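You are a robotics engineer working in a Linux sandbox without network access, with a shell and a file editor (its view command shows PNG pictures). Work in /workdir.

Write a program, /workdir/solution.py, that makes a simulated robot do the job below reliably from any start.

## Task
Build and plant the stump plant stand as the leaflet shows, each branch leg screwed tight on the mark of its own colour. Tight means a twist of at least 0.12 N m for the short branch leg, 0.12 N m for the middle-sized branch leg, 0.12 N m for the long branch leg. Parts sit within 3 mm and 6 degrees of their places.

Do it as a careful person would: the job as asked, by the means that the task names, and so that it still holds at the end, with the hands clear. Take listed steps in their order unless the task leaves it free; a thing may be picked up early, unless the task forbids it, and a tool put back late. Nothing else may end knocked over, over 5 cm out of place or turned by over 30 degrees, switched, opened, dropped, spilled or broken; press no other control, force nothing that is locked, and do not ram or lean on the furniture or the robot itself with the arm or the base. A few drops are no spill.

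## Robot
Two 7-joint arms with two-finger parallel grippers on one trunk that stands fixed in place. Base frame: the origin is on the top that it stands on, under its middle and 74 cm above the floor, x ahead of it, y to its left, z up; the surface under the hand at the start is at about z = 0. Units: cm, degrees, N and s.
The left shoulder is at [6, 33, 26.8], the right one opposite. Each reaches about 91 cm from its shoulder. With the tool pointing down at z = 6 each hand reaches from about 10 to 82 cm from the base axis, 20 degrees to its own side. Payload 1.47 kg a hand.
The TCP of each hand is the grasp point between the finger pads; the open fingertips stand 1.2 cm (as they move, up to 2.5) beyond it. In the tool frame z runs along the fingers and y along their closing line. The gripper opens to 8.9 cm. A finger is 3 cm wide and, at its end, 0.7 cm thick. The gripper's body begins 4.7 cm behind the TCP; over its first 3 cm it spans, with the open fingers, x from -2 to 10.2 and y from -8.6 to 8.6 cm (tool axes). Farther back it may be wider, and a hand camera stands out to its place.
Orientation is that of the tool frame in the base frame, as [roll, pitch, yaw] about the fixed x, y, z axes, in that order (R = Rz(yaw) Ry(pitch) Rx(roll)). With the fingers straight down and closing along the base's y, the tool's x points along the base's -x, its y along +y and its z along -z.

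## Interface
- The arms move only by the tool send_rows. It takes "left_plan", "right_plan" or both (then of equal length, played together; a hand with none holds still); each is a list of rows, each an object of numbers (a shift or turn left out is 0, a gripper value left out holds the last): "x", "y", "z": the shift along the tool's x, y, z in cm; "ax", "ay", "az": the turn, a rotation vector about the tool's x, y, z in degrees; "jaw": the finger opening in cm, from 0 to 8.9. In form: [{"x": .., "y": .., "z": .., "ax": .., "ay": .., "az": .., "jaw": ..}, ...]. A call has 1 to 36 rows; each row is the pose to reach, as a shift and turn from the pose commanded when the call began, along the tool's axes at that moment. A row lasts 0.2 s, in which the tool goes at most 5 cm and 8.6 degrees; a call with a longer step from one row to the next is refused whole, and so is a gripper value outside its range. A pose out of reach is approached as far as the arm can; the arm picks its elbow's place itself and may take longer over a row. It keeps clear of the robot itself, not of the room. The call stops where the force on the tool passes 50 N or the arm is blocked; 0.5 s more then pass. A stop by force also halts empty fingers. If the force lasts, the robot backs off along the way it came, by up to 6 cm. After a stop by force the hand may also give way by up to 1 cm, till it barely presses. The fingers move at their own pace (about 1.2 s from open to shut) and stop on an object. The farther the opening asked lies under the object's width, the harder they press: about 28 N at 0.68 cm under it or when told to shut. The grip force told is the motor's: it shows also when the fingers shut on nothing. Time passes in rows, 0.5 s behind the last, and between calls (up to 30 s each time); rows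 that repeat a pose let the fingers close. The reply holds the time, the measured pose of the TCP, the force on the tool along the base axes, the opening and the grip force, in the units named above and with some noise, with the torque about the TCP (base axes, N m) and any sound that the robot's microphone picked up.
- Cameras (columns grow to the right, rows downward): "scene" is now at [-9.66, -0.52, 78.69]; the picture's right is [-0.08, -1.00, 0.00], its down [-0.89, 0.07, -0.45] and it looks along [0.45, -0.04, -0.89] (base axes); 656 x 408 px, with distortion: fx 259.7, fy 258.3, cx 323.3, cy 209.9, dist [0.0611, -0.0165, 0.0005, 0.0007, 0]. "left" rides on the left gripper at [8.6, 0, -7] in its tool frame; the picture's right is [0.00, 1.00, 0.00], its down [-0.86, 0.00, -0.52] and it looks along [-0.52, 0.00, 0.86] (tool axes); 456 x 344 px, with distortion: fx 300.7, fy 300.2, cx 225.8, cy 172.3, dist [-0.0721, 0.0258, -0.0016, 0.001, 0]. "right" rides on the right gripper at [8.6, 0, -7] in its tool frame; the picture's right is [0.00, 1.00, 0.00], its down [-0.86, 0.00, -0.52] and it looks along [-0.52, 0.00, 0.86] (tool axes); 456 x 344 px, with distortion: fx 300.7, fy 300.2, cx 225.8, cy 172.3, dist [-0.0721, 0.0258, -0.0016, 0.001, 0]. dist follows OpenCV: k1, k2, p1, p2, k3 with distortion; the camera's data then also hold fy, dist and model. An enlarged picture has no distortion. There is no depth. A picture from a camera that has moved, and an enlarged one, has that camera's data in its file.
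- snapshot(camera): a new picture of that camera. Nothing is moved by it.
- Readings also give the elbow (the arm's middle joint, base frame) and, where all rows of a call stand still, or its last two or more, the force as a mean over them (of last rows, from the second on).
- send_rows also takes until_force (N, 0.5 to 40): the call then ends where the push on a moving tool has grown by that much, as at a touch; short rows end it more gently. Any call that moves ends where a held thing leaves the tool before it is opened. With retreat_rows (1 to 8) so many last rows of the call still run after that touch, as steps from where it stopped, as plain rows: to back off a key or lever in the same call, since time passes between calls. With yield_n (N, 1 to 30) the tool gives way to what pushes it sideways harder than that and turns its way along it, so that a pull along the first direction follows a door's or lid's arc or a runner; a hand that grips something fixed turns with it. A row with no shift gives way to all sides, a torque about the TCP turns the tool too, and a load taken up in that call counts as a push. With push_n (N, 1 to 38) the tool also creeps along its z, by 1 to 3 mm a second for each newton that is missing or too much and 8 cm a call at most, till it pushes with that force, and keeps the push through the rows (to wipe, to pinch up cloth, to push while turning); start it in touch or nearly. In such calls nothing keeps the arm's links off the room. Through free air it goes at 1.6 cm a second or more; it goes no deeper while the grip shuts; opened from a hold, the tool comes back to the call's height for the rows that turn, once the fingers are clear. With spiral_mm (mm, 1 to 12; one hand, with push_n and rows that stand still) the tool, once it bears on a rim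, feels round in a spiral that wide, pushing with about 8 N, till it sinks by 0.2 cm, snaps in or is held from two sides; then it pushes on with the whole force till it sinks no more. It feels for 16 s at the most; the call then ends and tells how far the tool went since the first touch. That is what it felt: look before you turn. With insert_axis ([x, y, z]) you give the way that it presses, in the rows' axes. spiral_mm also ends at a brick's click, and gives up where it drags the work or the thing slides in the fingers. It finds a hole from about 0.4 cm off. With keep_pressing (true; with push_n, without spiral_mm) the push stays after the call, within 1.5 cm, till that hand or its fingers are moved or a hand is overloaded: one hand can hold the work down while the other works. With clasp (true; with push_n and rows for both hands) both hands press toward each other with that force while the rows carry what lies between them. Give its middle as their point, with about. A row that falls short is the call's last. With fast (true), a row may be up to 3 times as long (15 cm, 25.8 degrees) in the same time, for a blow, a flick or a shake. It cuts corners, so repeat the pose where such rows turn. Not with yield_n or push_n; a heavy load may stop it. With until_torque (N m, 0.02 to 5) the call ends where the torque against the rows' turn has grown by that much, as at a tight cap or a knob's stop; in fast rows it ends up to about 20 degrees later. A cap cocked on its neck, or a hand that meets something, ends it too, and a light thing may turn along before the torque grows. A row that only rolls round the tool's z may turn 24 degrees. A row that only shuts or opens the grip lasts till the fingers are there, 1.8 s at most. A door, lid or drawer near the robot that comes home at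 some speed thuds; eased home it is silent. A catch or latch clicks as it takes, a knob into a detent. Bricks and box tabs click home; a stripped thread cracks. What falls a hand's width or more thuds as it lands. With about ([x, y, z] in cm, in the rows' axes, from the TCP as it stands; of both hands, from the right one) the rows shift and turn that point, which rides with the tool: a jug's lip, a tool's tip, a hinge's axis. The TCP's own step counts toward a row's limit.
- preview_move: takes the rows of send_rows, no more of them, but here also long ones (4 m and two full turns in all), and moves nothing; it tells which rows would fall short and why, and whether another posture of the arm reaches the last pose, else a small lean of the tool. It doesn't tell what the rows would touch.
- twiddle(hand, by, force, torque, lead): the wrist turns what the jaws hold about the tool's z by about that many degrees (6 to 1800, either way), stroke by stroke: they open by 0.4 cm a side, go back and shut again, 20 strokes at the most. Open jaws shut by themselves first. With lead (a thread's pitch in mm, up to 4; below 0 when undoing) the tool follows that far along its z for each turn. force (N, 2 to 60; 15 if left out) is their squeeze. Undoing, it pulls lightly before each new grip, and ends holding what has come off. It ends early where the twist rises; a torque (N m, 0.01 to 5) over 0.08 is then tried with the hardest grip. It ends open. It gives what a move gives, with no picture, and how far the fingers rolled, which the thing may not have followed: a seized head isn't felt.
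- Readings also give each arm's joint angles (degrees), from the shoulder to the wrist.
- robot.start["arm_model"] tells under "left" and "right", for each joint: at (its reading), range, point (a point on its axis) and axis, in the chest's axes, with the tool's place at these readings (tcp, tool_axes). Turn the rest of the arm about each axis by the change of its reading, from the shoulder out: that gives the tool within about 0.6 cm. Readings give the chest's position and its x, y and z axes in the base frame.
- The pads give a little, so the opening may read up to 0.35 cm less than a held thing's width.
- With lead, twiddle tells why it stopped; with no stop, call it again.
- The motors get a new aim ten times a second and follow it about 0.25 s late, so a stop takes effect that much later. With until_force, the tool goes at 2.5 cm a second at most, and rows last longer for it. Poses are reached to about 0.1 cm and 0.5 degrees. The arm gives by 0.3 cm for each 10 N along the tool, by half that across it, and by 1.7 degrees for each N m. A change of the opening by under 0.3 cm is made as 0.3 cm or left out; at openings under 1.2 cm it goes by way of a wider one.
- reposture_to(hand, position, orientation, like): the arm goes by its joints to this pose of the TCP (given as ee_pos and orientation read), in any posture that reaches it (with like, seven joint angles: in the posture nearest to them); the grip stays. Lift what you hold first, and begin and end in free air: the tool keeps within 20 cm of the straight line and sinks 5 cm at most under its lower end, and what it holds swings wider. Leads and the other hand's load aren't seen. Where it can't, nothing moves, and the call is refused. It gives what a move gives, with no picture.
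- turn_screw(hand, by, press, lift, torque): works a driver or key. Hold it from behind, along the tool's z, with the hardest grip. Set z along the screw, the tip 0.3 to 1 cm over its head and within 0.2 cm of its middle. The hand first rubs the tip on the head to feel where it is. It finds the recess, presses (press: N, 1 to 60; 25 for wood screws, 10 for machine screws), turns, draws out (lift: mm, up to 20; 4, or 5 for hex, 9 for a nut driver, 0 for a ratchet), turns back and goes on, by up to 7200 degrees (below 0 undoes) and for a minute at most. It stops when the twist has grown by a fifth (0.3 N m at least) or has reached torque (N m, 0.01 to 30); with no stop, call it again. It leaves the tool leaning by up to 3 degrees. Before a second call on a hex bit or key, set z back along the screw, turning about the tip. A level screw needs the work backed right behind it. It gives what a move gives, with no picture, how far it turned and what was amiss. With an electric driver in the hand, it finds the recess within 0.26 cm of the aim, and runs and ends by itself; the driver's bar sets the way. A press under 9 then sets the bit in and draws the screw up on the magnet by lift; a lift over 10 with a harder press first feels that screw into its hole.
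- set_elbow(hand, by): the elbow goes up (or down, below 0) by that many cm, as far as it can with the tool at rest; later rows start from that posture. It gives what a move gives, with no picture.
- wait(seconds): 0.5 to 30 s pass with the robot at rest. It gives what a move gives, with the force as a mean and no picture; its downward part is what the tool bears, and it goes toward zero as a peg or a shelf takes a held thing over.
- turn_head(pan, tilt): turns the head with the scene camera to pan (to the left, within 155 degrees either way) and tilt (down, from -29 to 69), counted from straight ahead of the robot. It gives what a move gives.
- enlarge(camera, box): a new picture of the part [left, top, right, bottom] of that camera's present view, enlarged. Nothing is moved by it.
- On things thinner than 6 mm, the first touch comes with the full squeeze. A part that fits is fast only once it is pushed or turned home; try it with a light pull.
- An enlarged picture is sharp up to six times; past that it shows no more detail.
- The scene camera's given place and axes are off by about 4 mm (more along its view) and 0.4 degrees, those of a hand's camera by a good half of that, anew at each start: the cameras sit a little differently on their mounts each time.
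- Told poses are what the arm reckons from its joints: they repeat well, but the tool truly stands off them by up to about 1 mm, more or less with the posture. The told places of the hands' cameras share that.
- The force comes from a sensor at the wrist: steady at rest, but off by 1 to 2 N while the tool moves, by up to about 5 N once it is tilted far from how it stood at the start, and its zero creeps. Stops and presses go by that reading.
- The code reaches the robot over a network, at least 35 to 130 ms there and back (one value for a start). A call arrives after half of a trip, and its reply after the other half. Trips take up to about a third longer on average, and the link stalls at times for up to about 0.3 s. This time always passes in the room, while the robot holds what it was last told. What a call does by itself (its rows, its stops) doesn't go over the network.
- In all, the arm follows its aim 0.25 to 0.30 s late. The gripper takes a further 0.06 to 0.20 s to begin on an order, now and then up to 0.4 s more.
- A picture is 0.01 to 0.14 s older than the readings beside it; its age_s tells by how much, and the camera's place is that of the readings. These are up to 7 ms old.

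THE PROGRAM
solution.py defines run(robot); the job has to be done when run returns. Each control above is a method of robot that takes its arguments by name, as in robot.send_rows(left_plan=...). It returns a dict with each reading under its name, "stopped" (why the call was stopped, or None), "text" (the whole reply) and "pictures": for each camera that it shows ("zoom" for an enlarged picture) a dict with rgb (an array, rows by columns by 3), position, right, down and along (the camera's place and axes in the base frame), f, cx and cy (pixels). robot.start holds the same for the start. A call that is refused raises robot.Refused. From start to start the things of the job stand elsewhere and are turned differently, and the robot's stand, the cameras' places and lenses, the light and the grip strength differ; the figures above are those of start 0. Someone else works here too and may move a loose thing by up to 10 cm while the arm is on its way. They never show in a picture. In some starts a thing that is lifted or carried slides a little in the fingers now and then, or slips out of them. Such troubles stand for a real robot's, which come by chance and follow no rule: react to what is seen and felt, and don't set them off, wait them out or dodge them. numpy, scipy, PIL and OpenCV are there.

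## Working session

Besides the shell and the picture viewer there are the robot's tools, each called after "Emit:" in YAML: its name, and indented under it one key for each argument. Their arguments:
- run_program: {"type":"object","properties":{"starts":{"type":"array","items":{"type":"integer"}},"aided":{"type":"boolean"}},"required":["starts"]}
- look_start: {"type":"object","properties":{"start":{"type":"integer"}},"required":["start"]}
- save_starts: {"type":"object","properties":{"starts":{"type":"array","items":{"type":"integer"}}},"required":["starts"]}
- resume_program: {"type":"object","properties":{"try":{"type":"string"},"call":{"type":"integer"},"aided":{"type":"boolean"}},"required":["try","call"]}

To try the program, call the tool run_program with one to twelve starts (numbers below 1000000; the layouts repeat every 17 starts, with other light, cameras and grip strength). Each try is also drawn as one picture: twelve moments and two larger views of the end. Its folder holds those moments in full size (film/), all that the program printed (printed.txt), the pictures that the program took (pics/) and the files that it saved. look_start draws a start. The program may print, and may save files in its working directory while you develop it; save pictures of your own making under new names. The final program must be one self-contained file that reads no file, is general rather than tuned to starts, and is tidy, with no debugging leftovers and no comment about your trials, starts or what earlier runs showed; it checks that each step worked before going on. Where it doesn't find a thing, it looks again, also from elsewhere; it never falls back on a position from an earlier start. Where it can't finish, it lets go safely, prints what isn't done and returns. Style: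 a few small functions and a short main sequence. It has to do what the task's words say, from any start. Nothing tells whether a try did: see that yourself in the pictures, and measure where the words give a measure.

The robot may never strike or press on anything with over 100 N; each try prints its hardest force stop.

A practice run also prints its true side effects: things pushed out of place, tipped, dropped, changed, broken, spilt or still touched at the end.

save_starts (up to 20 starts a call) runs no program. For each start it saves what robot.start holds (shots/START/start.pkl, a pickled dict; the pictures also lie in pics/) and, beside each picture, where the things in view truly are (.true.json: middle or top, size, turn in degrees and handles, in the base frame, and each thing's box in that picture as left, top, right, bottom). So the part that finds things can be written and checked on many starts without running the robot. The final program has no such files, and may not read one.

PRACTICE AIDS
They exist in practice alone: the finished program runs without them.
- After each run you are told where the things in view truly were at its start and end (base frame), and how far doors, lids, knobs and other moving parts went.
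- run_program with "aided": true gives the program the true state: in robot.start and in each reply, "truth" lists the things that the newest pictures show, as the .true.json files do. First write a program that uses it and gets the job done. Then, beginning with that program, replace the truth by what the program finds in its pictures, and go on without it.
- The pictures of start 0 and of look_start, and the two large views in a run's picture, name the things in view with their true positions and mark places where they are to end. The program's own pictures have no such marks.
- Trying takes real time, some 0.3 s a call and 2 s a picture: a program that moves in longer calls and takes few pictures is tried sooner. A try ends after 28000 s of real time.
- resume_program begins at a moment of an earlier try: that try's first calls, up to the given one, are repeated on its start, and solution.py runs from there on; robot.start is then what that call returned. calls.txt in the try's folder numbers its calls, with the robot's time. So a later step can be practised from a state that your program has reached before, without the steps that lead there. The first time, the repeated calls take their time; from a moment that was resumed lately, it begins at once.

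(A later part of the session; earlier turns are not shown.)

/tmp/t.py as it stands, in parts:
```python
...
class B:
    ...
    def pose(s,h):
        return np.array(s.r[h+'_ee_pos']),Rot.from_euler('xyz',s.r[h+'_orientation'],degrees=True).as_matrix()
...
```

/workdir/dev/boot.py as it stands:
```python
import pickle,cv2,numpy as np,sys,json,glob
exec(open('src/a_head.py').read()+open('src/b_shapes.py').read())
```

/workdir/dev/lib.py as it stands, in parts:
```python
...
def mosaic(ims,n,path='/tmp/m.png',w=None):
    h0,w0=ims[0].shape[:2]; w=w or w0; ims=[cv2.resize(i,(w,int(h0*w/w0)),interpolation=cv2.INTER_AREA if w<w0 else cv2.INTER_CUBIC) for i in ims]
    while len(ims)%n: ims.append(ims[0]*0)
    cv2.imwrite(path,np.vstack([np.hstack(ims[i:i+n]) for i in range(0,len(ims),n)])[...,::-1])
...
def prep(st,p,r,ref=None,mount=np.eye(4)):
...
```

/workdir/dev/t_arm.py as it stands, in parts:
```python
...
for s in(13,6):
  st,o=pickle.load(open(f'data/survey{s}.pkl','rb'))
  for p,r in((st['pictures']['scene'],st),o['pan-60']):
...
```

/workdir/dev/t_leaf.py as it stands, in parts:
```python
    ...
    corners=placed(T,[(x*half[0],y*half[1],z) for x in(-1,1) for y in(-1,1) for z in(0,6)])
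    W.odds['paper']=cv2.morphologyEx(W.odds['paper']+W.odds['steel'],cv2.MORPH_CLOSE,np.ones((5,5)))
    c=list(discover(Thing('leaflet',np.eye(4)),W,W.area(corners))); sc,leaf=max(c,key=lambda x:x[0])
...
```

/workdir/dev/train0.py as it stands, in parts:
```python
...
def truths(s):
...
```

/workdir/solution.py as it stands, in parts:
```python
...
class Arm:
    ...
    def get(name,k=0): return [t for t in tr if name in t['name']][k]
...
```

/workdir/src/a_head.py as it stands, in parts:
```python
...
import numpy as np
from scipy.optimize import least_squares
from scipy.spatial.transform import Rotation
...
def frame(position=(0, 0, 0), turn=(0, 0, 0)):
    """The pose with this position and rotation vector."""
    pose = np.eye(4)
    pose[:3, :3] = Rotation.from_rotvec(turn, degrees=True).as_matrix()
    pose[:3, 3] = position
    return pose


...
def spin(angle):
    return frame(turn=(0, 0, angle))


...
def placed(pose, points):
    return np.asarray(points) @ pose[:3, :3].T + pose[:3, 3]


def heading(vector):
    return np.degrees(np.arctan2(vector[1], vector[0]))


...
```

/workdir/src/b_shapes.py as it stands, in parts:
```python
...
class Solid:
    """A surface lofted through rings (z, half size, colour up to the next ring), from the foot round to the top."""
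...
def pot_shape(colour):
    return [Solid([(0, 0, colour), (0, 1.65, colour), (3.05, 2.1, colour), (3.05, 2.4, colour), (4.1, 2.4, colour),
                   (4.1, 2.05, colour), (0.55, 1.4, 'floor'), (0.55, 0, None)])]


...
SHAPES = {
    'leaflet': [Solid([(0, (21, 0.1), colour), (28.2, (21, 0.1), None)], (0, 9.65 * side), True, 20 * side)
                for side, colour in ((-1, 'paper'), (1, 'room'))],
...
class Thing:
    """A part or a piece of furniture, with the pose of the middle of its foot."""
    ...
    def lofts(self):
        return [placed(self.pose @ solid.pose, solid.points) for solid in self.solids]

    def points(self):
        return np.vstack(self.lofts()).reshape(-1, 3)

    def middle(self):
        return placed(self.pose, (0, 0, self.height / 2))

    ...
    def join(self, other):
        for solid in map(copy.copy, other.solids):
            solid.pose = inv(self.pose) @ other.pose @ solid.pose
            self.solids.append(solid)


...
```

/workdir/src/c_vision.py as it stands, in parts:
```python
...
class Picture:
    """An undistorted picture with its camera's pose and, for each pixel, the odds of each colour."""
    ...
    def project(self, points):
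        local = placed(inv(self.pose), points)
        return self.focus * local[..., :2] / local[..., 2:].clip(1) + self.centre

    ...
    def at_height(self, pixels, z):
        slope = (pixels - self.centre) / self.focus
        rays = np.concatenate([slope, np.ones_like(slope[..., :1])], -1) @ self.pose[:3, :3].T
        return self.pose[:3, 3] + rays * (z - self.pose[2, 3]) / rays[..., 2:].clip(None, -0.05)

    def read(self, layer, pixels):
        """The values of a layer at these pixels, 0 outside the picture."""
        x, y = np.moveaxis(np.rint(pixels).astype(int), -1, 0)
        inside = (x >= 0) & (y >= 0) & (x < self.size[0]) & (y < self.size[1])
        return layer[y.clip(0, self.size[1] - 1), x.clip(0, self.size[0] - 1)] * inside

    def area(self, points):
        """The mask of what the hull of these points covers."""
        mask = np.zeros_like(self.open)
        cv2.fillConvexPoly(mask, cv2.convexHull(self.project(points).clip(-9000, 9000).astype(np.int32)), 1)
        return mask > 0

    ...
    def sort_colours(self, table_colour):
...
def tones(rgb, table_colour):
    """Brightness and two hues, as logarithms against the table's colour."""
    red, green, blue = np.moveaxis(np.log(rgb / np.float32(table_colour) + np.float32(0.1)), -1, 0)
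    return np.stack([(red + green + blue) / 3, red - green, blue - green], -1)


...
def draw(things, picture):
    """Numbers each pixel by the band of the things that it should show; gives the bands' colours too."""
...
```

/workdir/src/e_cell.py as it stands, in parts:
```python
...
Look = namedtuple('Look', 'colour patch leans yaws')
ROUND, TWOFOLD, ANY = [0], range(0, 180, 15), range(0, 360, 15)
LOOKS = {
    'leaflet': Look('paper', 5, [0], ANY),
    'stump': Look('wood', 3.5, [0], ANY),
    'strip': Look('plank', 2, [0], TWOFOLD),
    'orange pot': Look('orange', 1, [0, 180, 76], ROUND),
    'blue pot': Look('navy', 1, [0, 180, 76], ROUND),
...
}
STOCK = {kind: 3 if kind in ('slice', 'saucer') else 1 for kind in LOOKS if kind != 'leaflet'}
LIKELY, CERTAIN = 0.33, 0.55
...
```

View /tmp/m.png

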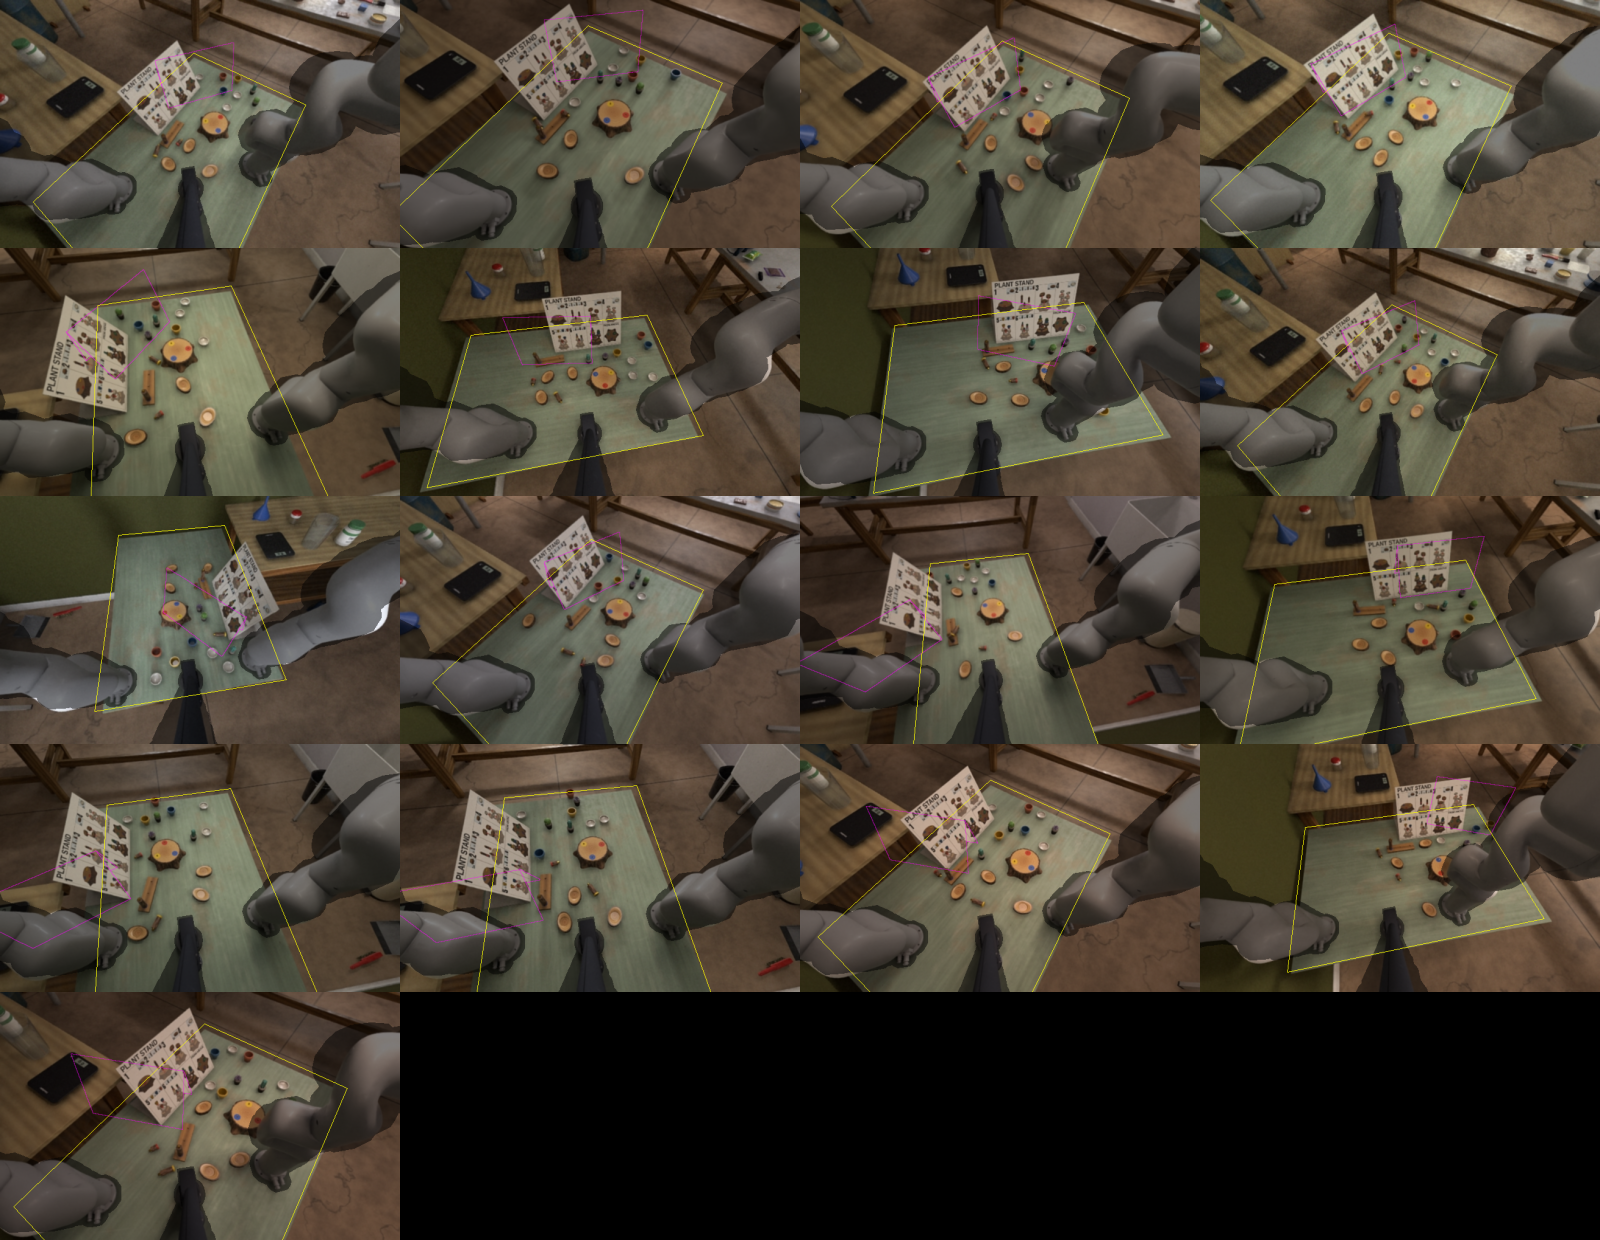

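```bash
cd /workdir && python3 - <<'E'
import pickle,cv2,numpy as np
for s in range(17):
    st,o=pickle.load(open(f'data/survey{s}.pkl','rb'))
    for k in ('wide','pan45','pan-60'):
        p=o[k][0]
        if 'dist' in p:
            K=np.array([[p['f'],0,p['cx']],[0,p['fy'],p['cy']],[0,0,1]]); K2=K.copy(); K2[1,1]=p['f']
            p['rgb']=cv2.undistort(p['rgb'],K,np.array(p['dist']),None,K2); del p['dist'],p['fy']
    pickle.dump((st,o),open(f'data/survey{s}.pkl','wb'))
s=open('src/e_cell.py').read()
s=s.replace("""    'leaflet': Look('paper', 5, [0], ANY),
""","").replace(" for kind in LOOKS if kind != 'leaflet'}"," for kind in LOOKS}")
s+='''

def find_leaflet(picture, region):
    """The leaflet, placed so that its front covers the most paper and the least else."""
    paper = cv2.morphologyEx(picture.odds['paper'] + picture.odds['steel'], cv2.MORPH_CLOSE, np.ones((9, 9)))
    worth = (paper - 0.5) * picture.open
    pixel = np.array(cv2.minMaxLoc(cv2.blur(worth * region, (45, 45)))[3])
    spot, front = picture.at_height(pixel, 13), Thing('leaflet', np.eye(4)).lofts()[0][[0, -1], 4::8]

    def loss(place):
        return -worth[picture.area(placed(frame((*place[:2], 0), (0, 0, place[2])), front).reshape(-1, 3))].sum()

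    away = heading(spot - picture.pose[:3, 3]) - 90
    starts = [np.r_[placed(spin(yaw), (0, 5, 0))[:2] + spot[:2], yaw] for yaw in away + np.arange(-90, 91, 45)]
    best = min((minimize(loss, start, method='Nelder-Mead',
                         options={'initial_simplex': start + np.diag([6, 6, 15, 0])[:, :3], 'xatol': 0.3, 'fatol': 20})
                for start in starts), key=lambda result: result.fun)
    leaflet = Thing('leaflet', frame((*best.x[:2], 0), (0, 0, best.x[2])))
    return leaflet.at(fit(leaflet, [], [picture], (1, 1, 0, 0, 0, 3), reach=1.5).pose)
'''
open('src/e_cell.py','w').write(s)
s=open('src/a_head.py').read().replace('least_squares','minimize'); open('src/a_head.py','w').write(s)
s=open('dev/t_leaf.py').read()
a=s.index("    W.odds['paper']"); b=s.index("    tl=")
s=s[:a]+"    leaf=find_leaflet(W,W.area(corners)); f=Fit(leaf.pose,0,0); sc=time.time()-t0; c=[]\n"+s[b:]
open('dev/t_leaf.py','w').write(s)
E
python3 dev/t_leaf.py
```

```text
0 table [41. 60.] 45 n0 0.45 0.00 [ 57.   10.  -43.5] [ 52.5   6.3 -43. ] table in leaf [-19. -35.  89.] stump [  0. -38.]
1 table [41. 60.] 45 n0 0.35 0.00 [ 66.3   8.7 -45.2]  table in leaf [-20. -36.  90.] stump [ -3. -40.]
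2 table [41. 60.] 45 n0 0.34 0.00 [ 57.9   3.5 -44.1] [ 53.1   0.1 -44. ] table in leaf [-19. -36.  89.] stump [ -0. -43.]
3 table [41. 60.] 45 n0 0.37 0.00 [ 66.7   8.5 -47. ]  table in leaf [-19. -37.  92.] stump [  2. -43.]
4 table [60. 39.] 0 n0 0.33 0.00 [43.  38.4 -1.6]  table in leaf [-17. -39.   2.] stump [  2. -40.]
5 table [41. 60.] 0 n0 0.35 0.00 [ 65.9  -6.5 -91.3] [ 61.6  -6.8 -90. ] table in leaf [-15. -34.  91.] stump [  6. -39.]
6 table [41. 60.] 0 n0 0.35 0.00 [ 65.9 -33.8 -90.9]  table in leaf [-18. -34.  91.] stump [  3. -40.]
7 table [41. 60.] 45 n0 0.37 0.00 [ 57.7  10.5 -45.6]  table in leaf [-17. -36.  91.] stump [  2. -43.]
8 table [41. 60.] 90 n0 0.34 0.00 [  40.1  -38.3 -179.9]  table in leaf [-15. -37. -90.] stump [  2. -42.]
9 table [41. 60.] 45 n0 0.35 0.00 [ 71.8   3.6 -42.7]  table in leaf [-29. -35.  88.] stump [-10. -42.]
10 table [37. 60.] 90 n0 0.36 0.00 [48.6 39.   0.7]  table in leaf [-23. -41.  89.] stump [-10. -46.]
11 table [41. 60.] 0 n0 0.35 0.00 [ 63.3 -19.3 -91.5] [ 58.  -19.5 -90. ] table in leaf [-18. -37.  92.] stump [  0. -41.]
12 table [60. 38.] 0 n0 0.34 0.00 [45.9 38.9 -0.7]  table in leaf [-20. -40.   1.] stump [ -2. -34.]
13 table [41. 60.] 90 n0 0.35 0.00 [44.6 38.   0.3]  table in leaf [-19. -36.  90.] stump [ -3. -46.]
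14 table [41. 60.] 45 n0 0.35 0.00 [ 62.8  11.6 -44. ]  table in leaf [-16. -35.  89.] stump [  2. -46.]
15 table [41. 60.] 0 n0 0.35 0.00 [ 67.9 -34.6 -90. ]  table in leaf [-19. -36.  90.] stump [ -1. -41.]
16 table [41. 60.] 45 n0 0.36 0.00 [ 57.4   2.9 -45.8] [ 52.6  -0.3 -46. ] table in leaf [-17. -36.  91.] stump [  3. -44.]
```

```bash
cd /workdir && cat > /tmp/a.py <<'E'
exec(open('dev/lib.py').read())
mounts=pickle.load(open('data/mounts.pkl','rb')); L=pickle.load(open('data/leaf.pkl','rb')); vis=[]
for s in (0,5,12,8):
    st,o,things=truths(s); W,ref=prep(st,*o['wide'],None,mounts[s]); leaf=Thing('leaflet',L[s][0])
    im=o['wide'][0]['rgb'].copy(); c=W.project(leaf.middle()).astype(int); 
    im=cv2.resize(im,None,fx=3,fy=3,interpolation=cv2.INTER_CUBIC)
    for l in leaf.lofts(): cv2.polylines(im,[cv2.convexHull((W.project(l.reshape(-1,3))*3+1).astype(np.int32))],True,(255,0,255))
    x,y=max(0,c[0]*3-330),max(0,c[1]*3-300); vis.append(im[y:y+600,x:x+660])
    for tr in [st['truth']]+[r['truth'] for p,r in o.values()]:
        for t in tr:
            if 'leaflet' in t['name']: tt=t
print(tt)
mosaic(vis,2)
E
python3 /tmp/a.py
```

```text
{'name': 'plant stand leaflet', 'centre': [61.6, -6.8, 13.3], 'size': [42.0, 19.3, 26.5], 'yaw': -90.0, 'tilt': 0, 'foot_top_z': [0.0, 26.5]}
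```

View /tmp/m.png

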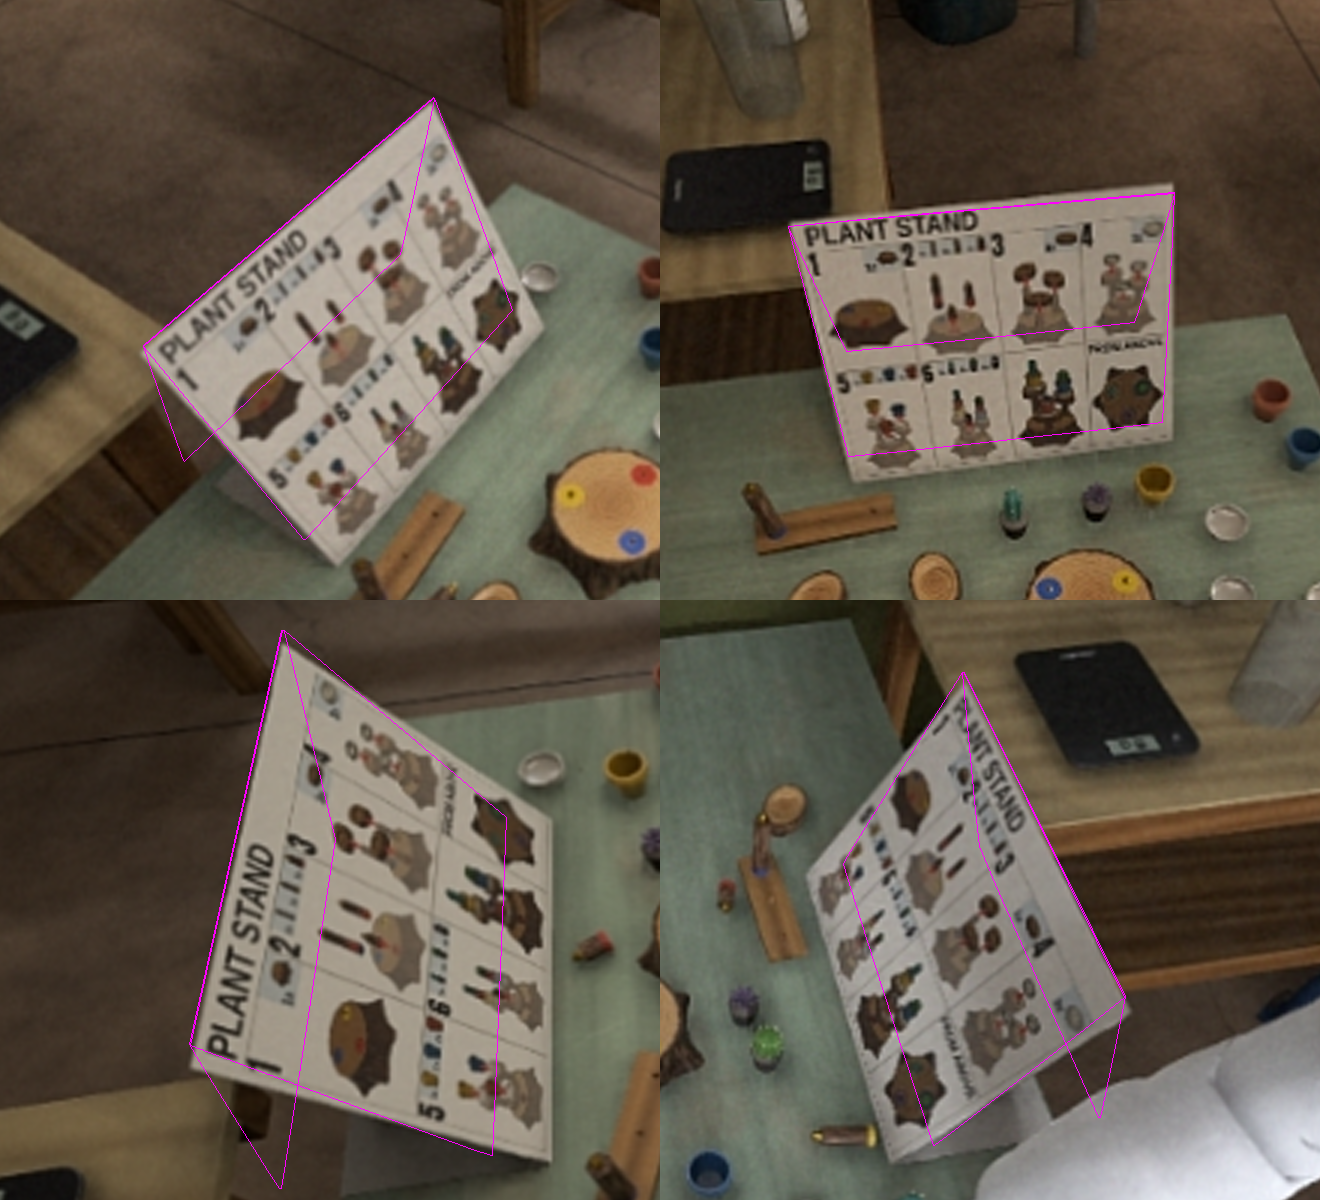

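```bash
cd /workdir && python3 - <<'E'
s=open('src/b_shapes.py').read()
a=s.index("    'leaflet': ["); b=s.index("    'wall'")
s=s[:a]+"""    'leaflet': [Solid([(0, (21, 0.1), 'paper'), (30.5, (21, 0.1), None)], (0, -9.65), square=True, roll=-30),
                Solid([(0, (21, 9.5), 'rough'), (0.3, (21, 9.5), 'rough'), (0.3, 0, None)], square=True)],
"""+s[b:]
open('src/b_shapes.py','w').write(s)
s=open('src/e_cell.py').read().replace("(0, 5, 0)","(0, 2, 0)"); open('src/e_cell.py','w').write(s)
E
python3 dev/t_leaf.py; cat > dev/train1.py <<'E'
exec(open('dev/lib.py').read())
mounts=pickle.load(open('data/mounts.pkl','rb')); L=pickle.load(open('data/leaf.pkl','rb')); S={}; rng=np.random.default_rng(0); vis=[]
def add(c,v,n): S.setdefault(c,[]).append(v[rng.permutation(len(v))[:n]])
for s in range(17):
    st,o,things=truths(s); W,ref=prep(st,*o['wide'],None,mounts[s]); leaf=Thing('leaflet',L[s][0]); T,half=L[s][1:]
    ths=[t for t in things if t.kind!='leaflet']
    corners=placed(T,[(x*(half[0]-3),y*(half[1]-3),0) for x in(-1,1) for y in(-1,1)])
    for k in o:
        if 'pan' in k: continue
        P,_=prep(st,*o[k],ref,mounts[s]); tn=tones(P.rgb,ref); lb,lc=draw([leaf],P); lm=cv2.dilate(P.area(leaf.points()).astype(np.uint8),np.ones((9,9)))>0
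        b,c=draw(ths,P); lab=c[b]; ok=(P.open>0)&~lm
        v=tn[(cv2.erode((lc[lb]=='paper').astype(np.uint8),np.ones((9,9)))>0)&(P.open>0)]
        if len(v)>500: add('paper',v[v[:,0]>np.percentile(v[:,0],45)],200)
        v=tn[ok&P.area(corners)&(cv2.dilate((b>0).astype(np.uint8),np.ones((9,9)))==0)]; add('table',v,len(v)//150)
        v=tn[ok&P.area(corners)&(cv2.dilate((b>0).astype(np.uint8),np.ones((5,5)))==0)&(cv2.dilate((b>0).astype(np.uint8),np.ones((15,15)))>0)]; add('table',v,len(v)//100)
        if k=='wide':
            continue
        for col in set(c[1:])-{'rough'}:
            m=cv2.erode(((lab==col)&ok).astype(np.uint8),np.ones((2,2) if col in('brass','grit','red','blue','yellow','floor') else (3,3)))>0
            add(col,tn[m],300)
S={k:np.vstack(v) for k,v in S.items()}; pickle.dump(S,open('data/tones1.pkl','wb'))
for k,v in S.items(): print(k,len(v),np.median(v,0).round(2),(1.48*np.median(np.abs(v-np.median(v,0)),0)).round(2))
im=np.full((800,1600,3),255,np.uint8); cols={k:rng.integers(0,220,3).tolist() for k in S}
for k,v in S.items():
    v=v[rng.permutation(len(v))[:1500]]
    for p in v: cv2.circle(im,(int(300+p[1]*380),int(380-p[2]*300)),1,cols[k],-1); cv2.circle(im,(int(1100+p[1]*380),int(250-p[0]*300)),1,cols[k],-1)
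for k,v in S.items():
    p=np.median(v,0); cv2.putText(im,k,(int(300+p[1]*380),int(380-p[2]*300)),0,.5,(0,0,0),2); cv2.putText(im,k,(int(1100+p[1]*380),int(250-p[0]*300)),0,.5,(0,0,0),2)
cv2.imwrite('/tmp/m.png',im)
E
python3 dev/train1.py
```

```text
0 table [41. 60.] 45 n0 0.37 0.00 [ 52.8   6.4 -44. ] [ 52.5   6.3 -43. ] table in leaf [-18. -30.  89.] stump [  1. -32.]
1 table [41. 60.] 45 n0 0.38 0.00 [ 61.6   5.7 -45.3]  table in leaf [-19. -31.  90.] stump [ -2. -35.]
2 table [41. 60.] 45 n0 0.34 0.00 [ 53.5   0.2 -44.4] [ 53.1   0.1 -44. ] table in leaf [-17. -31.  90.] stump [  1. -37.]
3 table [41. 60.] 45 n0 0.35 0.00 [ 62.    5.5 -47.3]  table in leaf [-18. -31.  93.] stump [  4. -37.]
4 table [60. 39.] 0 n0 0.35 0.00 [41.4 33.  -2. ]  table in leaf [-15. -33.   2.] stump [  4. -34.]
5 table [41. 60.] 0 n0 0.34 0.00 [ 62.   -6.7 -90.1] [ 61.6  -6.8 -90. ] table in leaf [-16. -30.  90.] stump [  5. -35.]
6 table [41. 60.] 0 n0 0.35 0.00 [ 61.6 -33.8 -91.7]  table in leaf [-18. -30.  92.] stump [  3. -36.]
7 table [41. 60.] 45 n0 0.34 0.00 [ 53.5   7.1 -46. ]  table in leaf [-17. -31.  91.] stump [  3. -38.]
8 table [41. 60.] 90 n0 0.34 0.00 [  38.8  -32.8 -179.2]  table in leaf [-16. -31. -91.] stump [  0. -36.]
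9 table [41. 60.] 45 n0 0.34 0.00 [ 67.1   0.4 -43.3]  table in leaf [-28. -30.  88.] stump [ -8. -37.]
10 table [37. 60.] 90 n0 0.35 0.00 [47.1 33.4 -0.2]  table in leaf [-21. -35.  90.] stump [ -7. -41.]
11 table [41. 60.] 0 n0 0.35 0.00 [ 58.3 -19.4 -90.3] [ 58.  -19.5 -90. ] table in leaf [-19. -31.  90.] stump [ -1. -36.]
12 table [60. 38.] 0 n0 0.35 0.00 [44.4 33.4 -0.9]  table in leaf [-18. -35.   1.] stump [ -0. -29.]
13 table [41. 60.] 90 n0 0.35 0.00 [43.1 32.5  0. ]  table in leaf [-18. -31.  90.] stump [ -1. -40.]
14 table [41. 60.] 45 n0 0.34 0.00 [ 58.4   8.4 -43.9]  table in leaf [-15. -30.  89.] stump [  3. -40.]
15 table [41. 60.] 0 n0 0.34 0.00 [ 62.7 -34.5 -90.5]  table in leaf [-19. -31.  91.] stump [ -1. -36.]
16 table [41. 60.] 45 n0 0.33 0.00 [ 53.   -0.3 -46.3] [ 52.6  -0.3 -46. ] table in leaf [-16. -31.  92.] stump [  4. -38.]
paper 16000 [0.6  0.07 0.12] [0.09 0.02 0.02]
table 72357 [ 0.13 -0.03  0.02] [0.17 0.02 0.02]
blue 5950 [-0.01 -0.27  0.66] [0.2  0.14 0.09]
plank 14088 [-0.16  0.3  -0.23] [0.21 0.03 0.04]
wood 15643 [ 0.22  0.27 -0.22] [0.2  0.05 0.05]
yellow 7403 [ 0.16  0.2  -0.82] [0.22 0.03 0.18]
navy 8492 [-0.69 -0.27  0.39] [0.48 0.21 0.14]
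ochre 8435 [-0.52  0.26 -0.69] [0.46 0.11 0.56]
black 11369 [-1.28  0.09 -0.1 ] [0.22 0.05 0.05]
brass 9094 [-0.57  0.27 -0.71] [0.41 0.07 0.36]
purple 9530 [-0.25  0.15  0.3 ] [0.34 0.04 0.05]
green 7406 [-0.38 -0.21 -0.41] [0.39 0.06 0.14]
bark 18062 [-0.6   0.24 -0.1 ] [0.33 0.06 0.07]
teal 8857 [-0.44 -0.32  0.02] [0.32 0.1  0.05]
red 6431 [-0.13  0.92 -0.  ] [0.19 0.14 0.08]
grit 11179 [-0.29  0.11  0.05] [0.29 0.02 0.03]
orange 8304 [-0.6   0.56 -0.15] [0.41 0.12 0.07]
steel 13103 [0.36 0.07 0.1 ] [0.28 0.03 0.04]
floor 1723 [-0.5   0.3  -0.03] [0.22 0.36 0.28]
```

View /tmp/m.png

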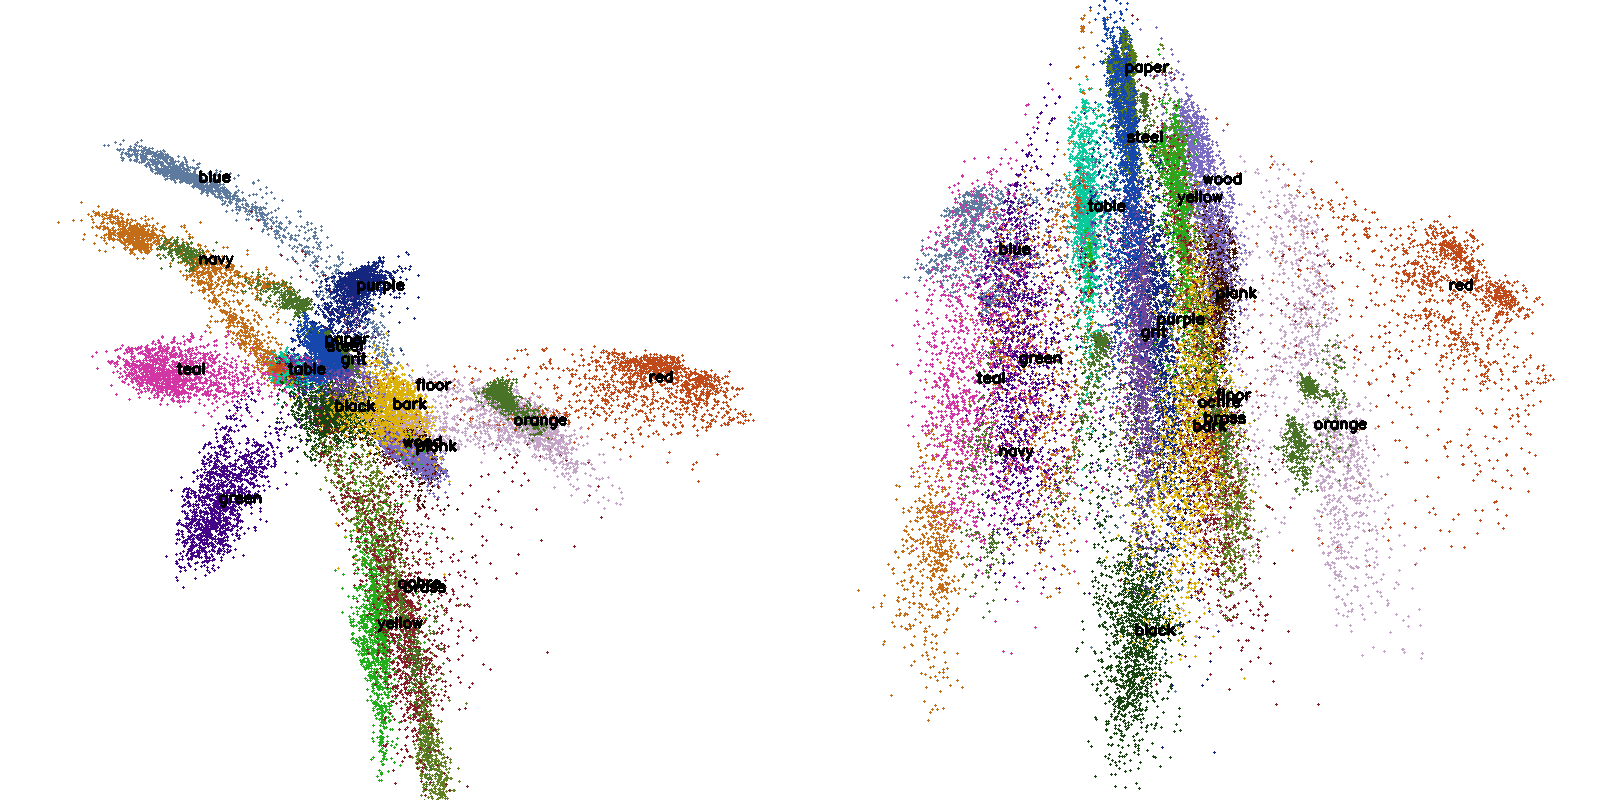

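```bash
cd /workdir && sed -i "s/'plank'/'wood'/g; s/'steel'/'white'/g; s/'paper'/'white'/g; s/'ochre'/'gold'/g; s/'brass'/'gold'/g; s/(0.55, 1.4, 'floor')/(0.55, 1.4, 'rough')/" src/b_shapes.py src/e_cell.py && sed -i "s/picture.odds\['white'\] + picture.odds\['white'\]/picture.odds['white']/" src/e_cell.py && cat > dev/colfit.py <<'E'
import pickle,numpy as np,sys
MERGE={'plank':'wood','steel':'white','paper':'white','ochre':'gold','brass':'gold'}; S={}; rng=np.random.default_rng(0)
for f in sys.argv[1:]:
    for k,v in pickle.load(open(f,'rb')).items():
        if k!='floor' and len(v): S.setdefault(MERGE.get(k,k),[]).append(v[rng.permutation(len(v))[:(3000 if k=='paper' else 40000 if k=='table' else 10000)]])
K={'table':3,'gold':2,'navy':2,'orange':2,'white':2,'wood':2,'bark':2}
out='\n# The mean tone of each colour, in one or more shades, and the factors that whiten its spread.\nCOLOURS = [\n'
FLOOR=np.diag([.12,.018,.02])**2
for k in sorted(S):
    v=np.vstack(S[k]).astype(float); n=K.get(k,1); order=np.argsort(v[:,0]); parts=np.array_split(order,n)
    ms=[np.median(v[p],0) for p in parts]; Cs=[np.diag((1.48*np.median(np.abs(v[p]-m),0))**2)+FLOOR for p,m in zip(parts,ms)]
    for i in range(30):
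        d=np.array([np.einsum('ij,jk,ik->i',v-m,np.linalg.inv(C),v-m) for m,C in zip(ms,Cs)])
        p=np.array([(1+dd/9)**-6/np.sqrt(np.linalg.det(C)) for dd,C in zip(d,Cs)]); r=p/(p.sum(0)+(.3 if k=='table' else 2))
        for j in range(n):
            w=r[j]*12/(9+d[j]); ms[j]=w@v/w.sum(); Cs[j]=((v-ms[j]).T*w)@(v-ms[j])/r[j].sum()+FLOOR*.6
    for m,C,rr in zip(ms,Cs,r):
        W=np.linalg.cholesky(np.linalg.inv(C))
        out+="    ('%s', (%s), (%s)),\n"%(k,', '.join('%.2f'%x for x in m),', '.join('%.1f'%x for x in W[np.tril_indices(3)]))
out=out.replace('-0.00','0.00').replace('-0.0,','0.0,')+']\n'; print(out); open('src/c_colours.py','w').write(out)
E
python3 dev/colfit.py data/tones1.pkl; cat > /tmp/a.py <<'E'
exec(open('dev/lib.py').read())
PAL={'table':(90,130,100),'white':(255,255,255),'wood':(230,180,110),'bark':(100,60,30),'black':(0,0,0),'gold':(190,150,0),'yellow':(255,255,0),'red':(255,0,0),'blue':(0,80,255),'navy':(0,40,120),'orange':(255,110,30),'grit':(140,140,140),'purple':(170,60,220),'teal':(0,200,200),'green':(0,230,0)}
def paint(P):
    im=sum(P.odds[k][...,None]*np.array(v) for k,v in PAL.items()); return (im+(1-sum(P.odds.values()))[...,None]*np.array([255,0,255])).astype(np.uint8)
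vis=[]
for s in (10,5):
    st,o,things=truths(s); W,ref=prep(st,*o['wide']); P,_=prep(st,*o['tile11'],ref); vis+=[o['tile11'][0]['rgb'],paint(P)]
pics=pickle.load(open('runs/018_start5/pics.pkl','rb')); v2=[]
for i in (1,7,11,17):
    P=Picture(pics[i][2]); g=P.rgb[(P.rgb[...,1]>P.rgb[...,0]*1.04)&(P.rgb[...,1]>80)]; P.sort_colours(np.median(g,0)); v2.append(np.hstack([pics[i][2]['rgb'],paint(P)]))
a=np.vstack([np.hstack(vis[:2]),np.hstack(vis[2:])]); b=np.vstack([np.hstack(v2[:2]),np.hstack(v2[2:])]); b=cv2.resize(b,(a.shape[1],b.shape[0]*a.shape[1]//b.shape[1]))
cv2.imwrite('/tmp/m.png',np.vstack([a,b])[...,::-1])
E
python3 /tmp/a.py; sed -n '/^PAL/,/^vis/p' /tmp/a.py | head -3 >> dev/lib.py
```

```text
# The mean tone of each colour, in one or more shades, and the factors that whiten its spread.
COLOURS = [
    ('bark', (-0.79, 0.20, -0.12), (4.6, -5.9, 16.8, -13.9, 7.5, 18.5)),
    ('bark', (-0.42, 0.27, -0.07), (4.4, 0.9, 27.5, -7.1, 11.1, 15.1)),
    ('black', (-1.29, 0.09, -0.10), (5.3, 0.3, 20.2, -11.7, 0.8, 17.6)),
    ('blue', (0.02, -0.29, 0.67), (6.4, 2.0, 24.0, 2.5, 32.0, 14.4)),
    ('gold', (-0.73, 0.31, -1.00), (4.3, 5.7, 28.9, -1.2, 3.0, 3.5)),
    ('gold', (-0.24, 0.19, -0.49), (2.9, -9.9, 23.1, -3.7, 5.9, 4.4)),
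    ('green', (-0.36, -0.21, -0.41), (4.8, 13.9, 20.6, -12.6, -5.3, 8.4)),
    ('grit', (-0.31, 0.10, 0.05), (4.5, 12.3, 31.2, -20.3, 0.2, 27.0)),
    ('navy', (-0.99, -0.44, 0.48), (4.8, -7.2, 23.5, -11.0, 11.1, 28.5)),
    ('navy', (-0.39, -0.19, 0.26), (4.4, -14.1, 21.2, -13.3, 9.7, 8.2)),
    ('orange', (-0.70, 0.63, -0.17), (4.3, 6.1, 23.7, -5.8, 15.4, 15.1)),
    ('orange', (-0.32, 0.45, -0.12), (5.1, -10.7, 9.8, -21.1, 2.1, 15.7)),
    ('purple', (-0.27, 0.15, 0.29), (3.8, 17.7, 26.0, -3.4, -11.3, 15.4)),
    ('red', (-0.16, 0.93, 0.00), (5.7, 1.7, 8.6, -7.6, 2.2, 15.3)),
    ('table', (0.08, -0.03, 0.02), (4.9, 0.4, 37.9, -17.3, 7.2, 38.8)),
    ('table', (0.13, -0.03, 0.02), (5.6, -0.3, 34.0, -16.3, 8.7, 38.3)),
    ('table', (0.17, -0.04, 0.03), (5.8, 0.6, 40.1, -19.0, 6.4, 35.2)),
    ('teal', (-0.42, -0.31, 0.02), (5.3, -2.3, 9.5, -26.7, 2.3, 19.4)),
    ('white', (0.19, 0.07, 0.08), (5.5, 1.1, 33.6, -28.6, -0.9, 24.6)),
    ('white', (0.52, 0.06, 0.12), (6.6, 8.0, 41.6, -13.3, 16.2, 34.5)),
    ('wood', (-0.15, 0.31, -0.24), (4.4, -7.5, 32.2, 1.9, 11.3, 23.7)),
    ('wood', (0.18, 0.27, -0.21), (5.7, 18.7, 32.6, 0.9, 15.4, 15.2)),
    ('yellow', (0.16, 0.20, -0.84), (5.3, 14.9, 34.9, -1.3, 1.3, 5.8)),
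]
```

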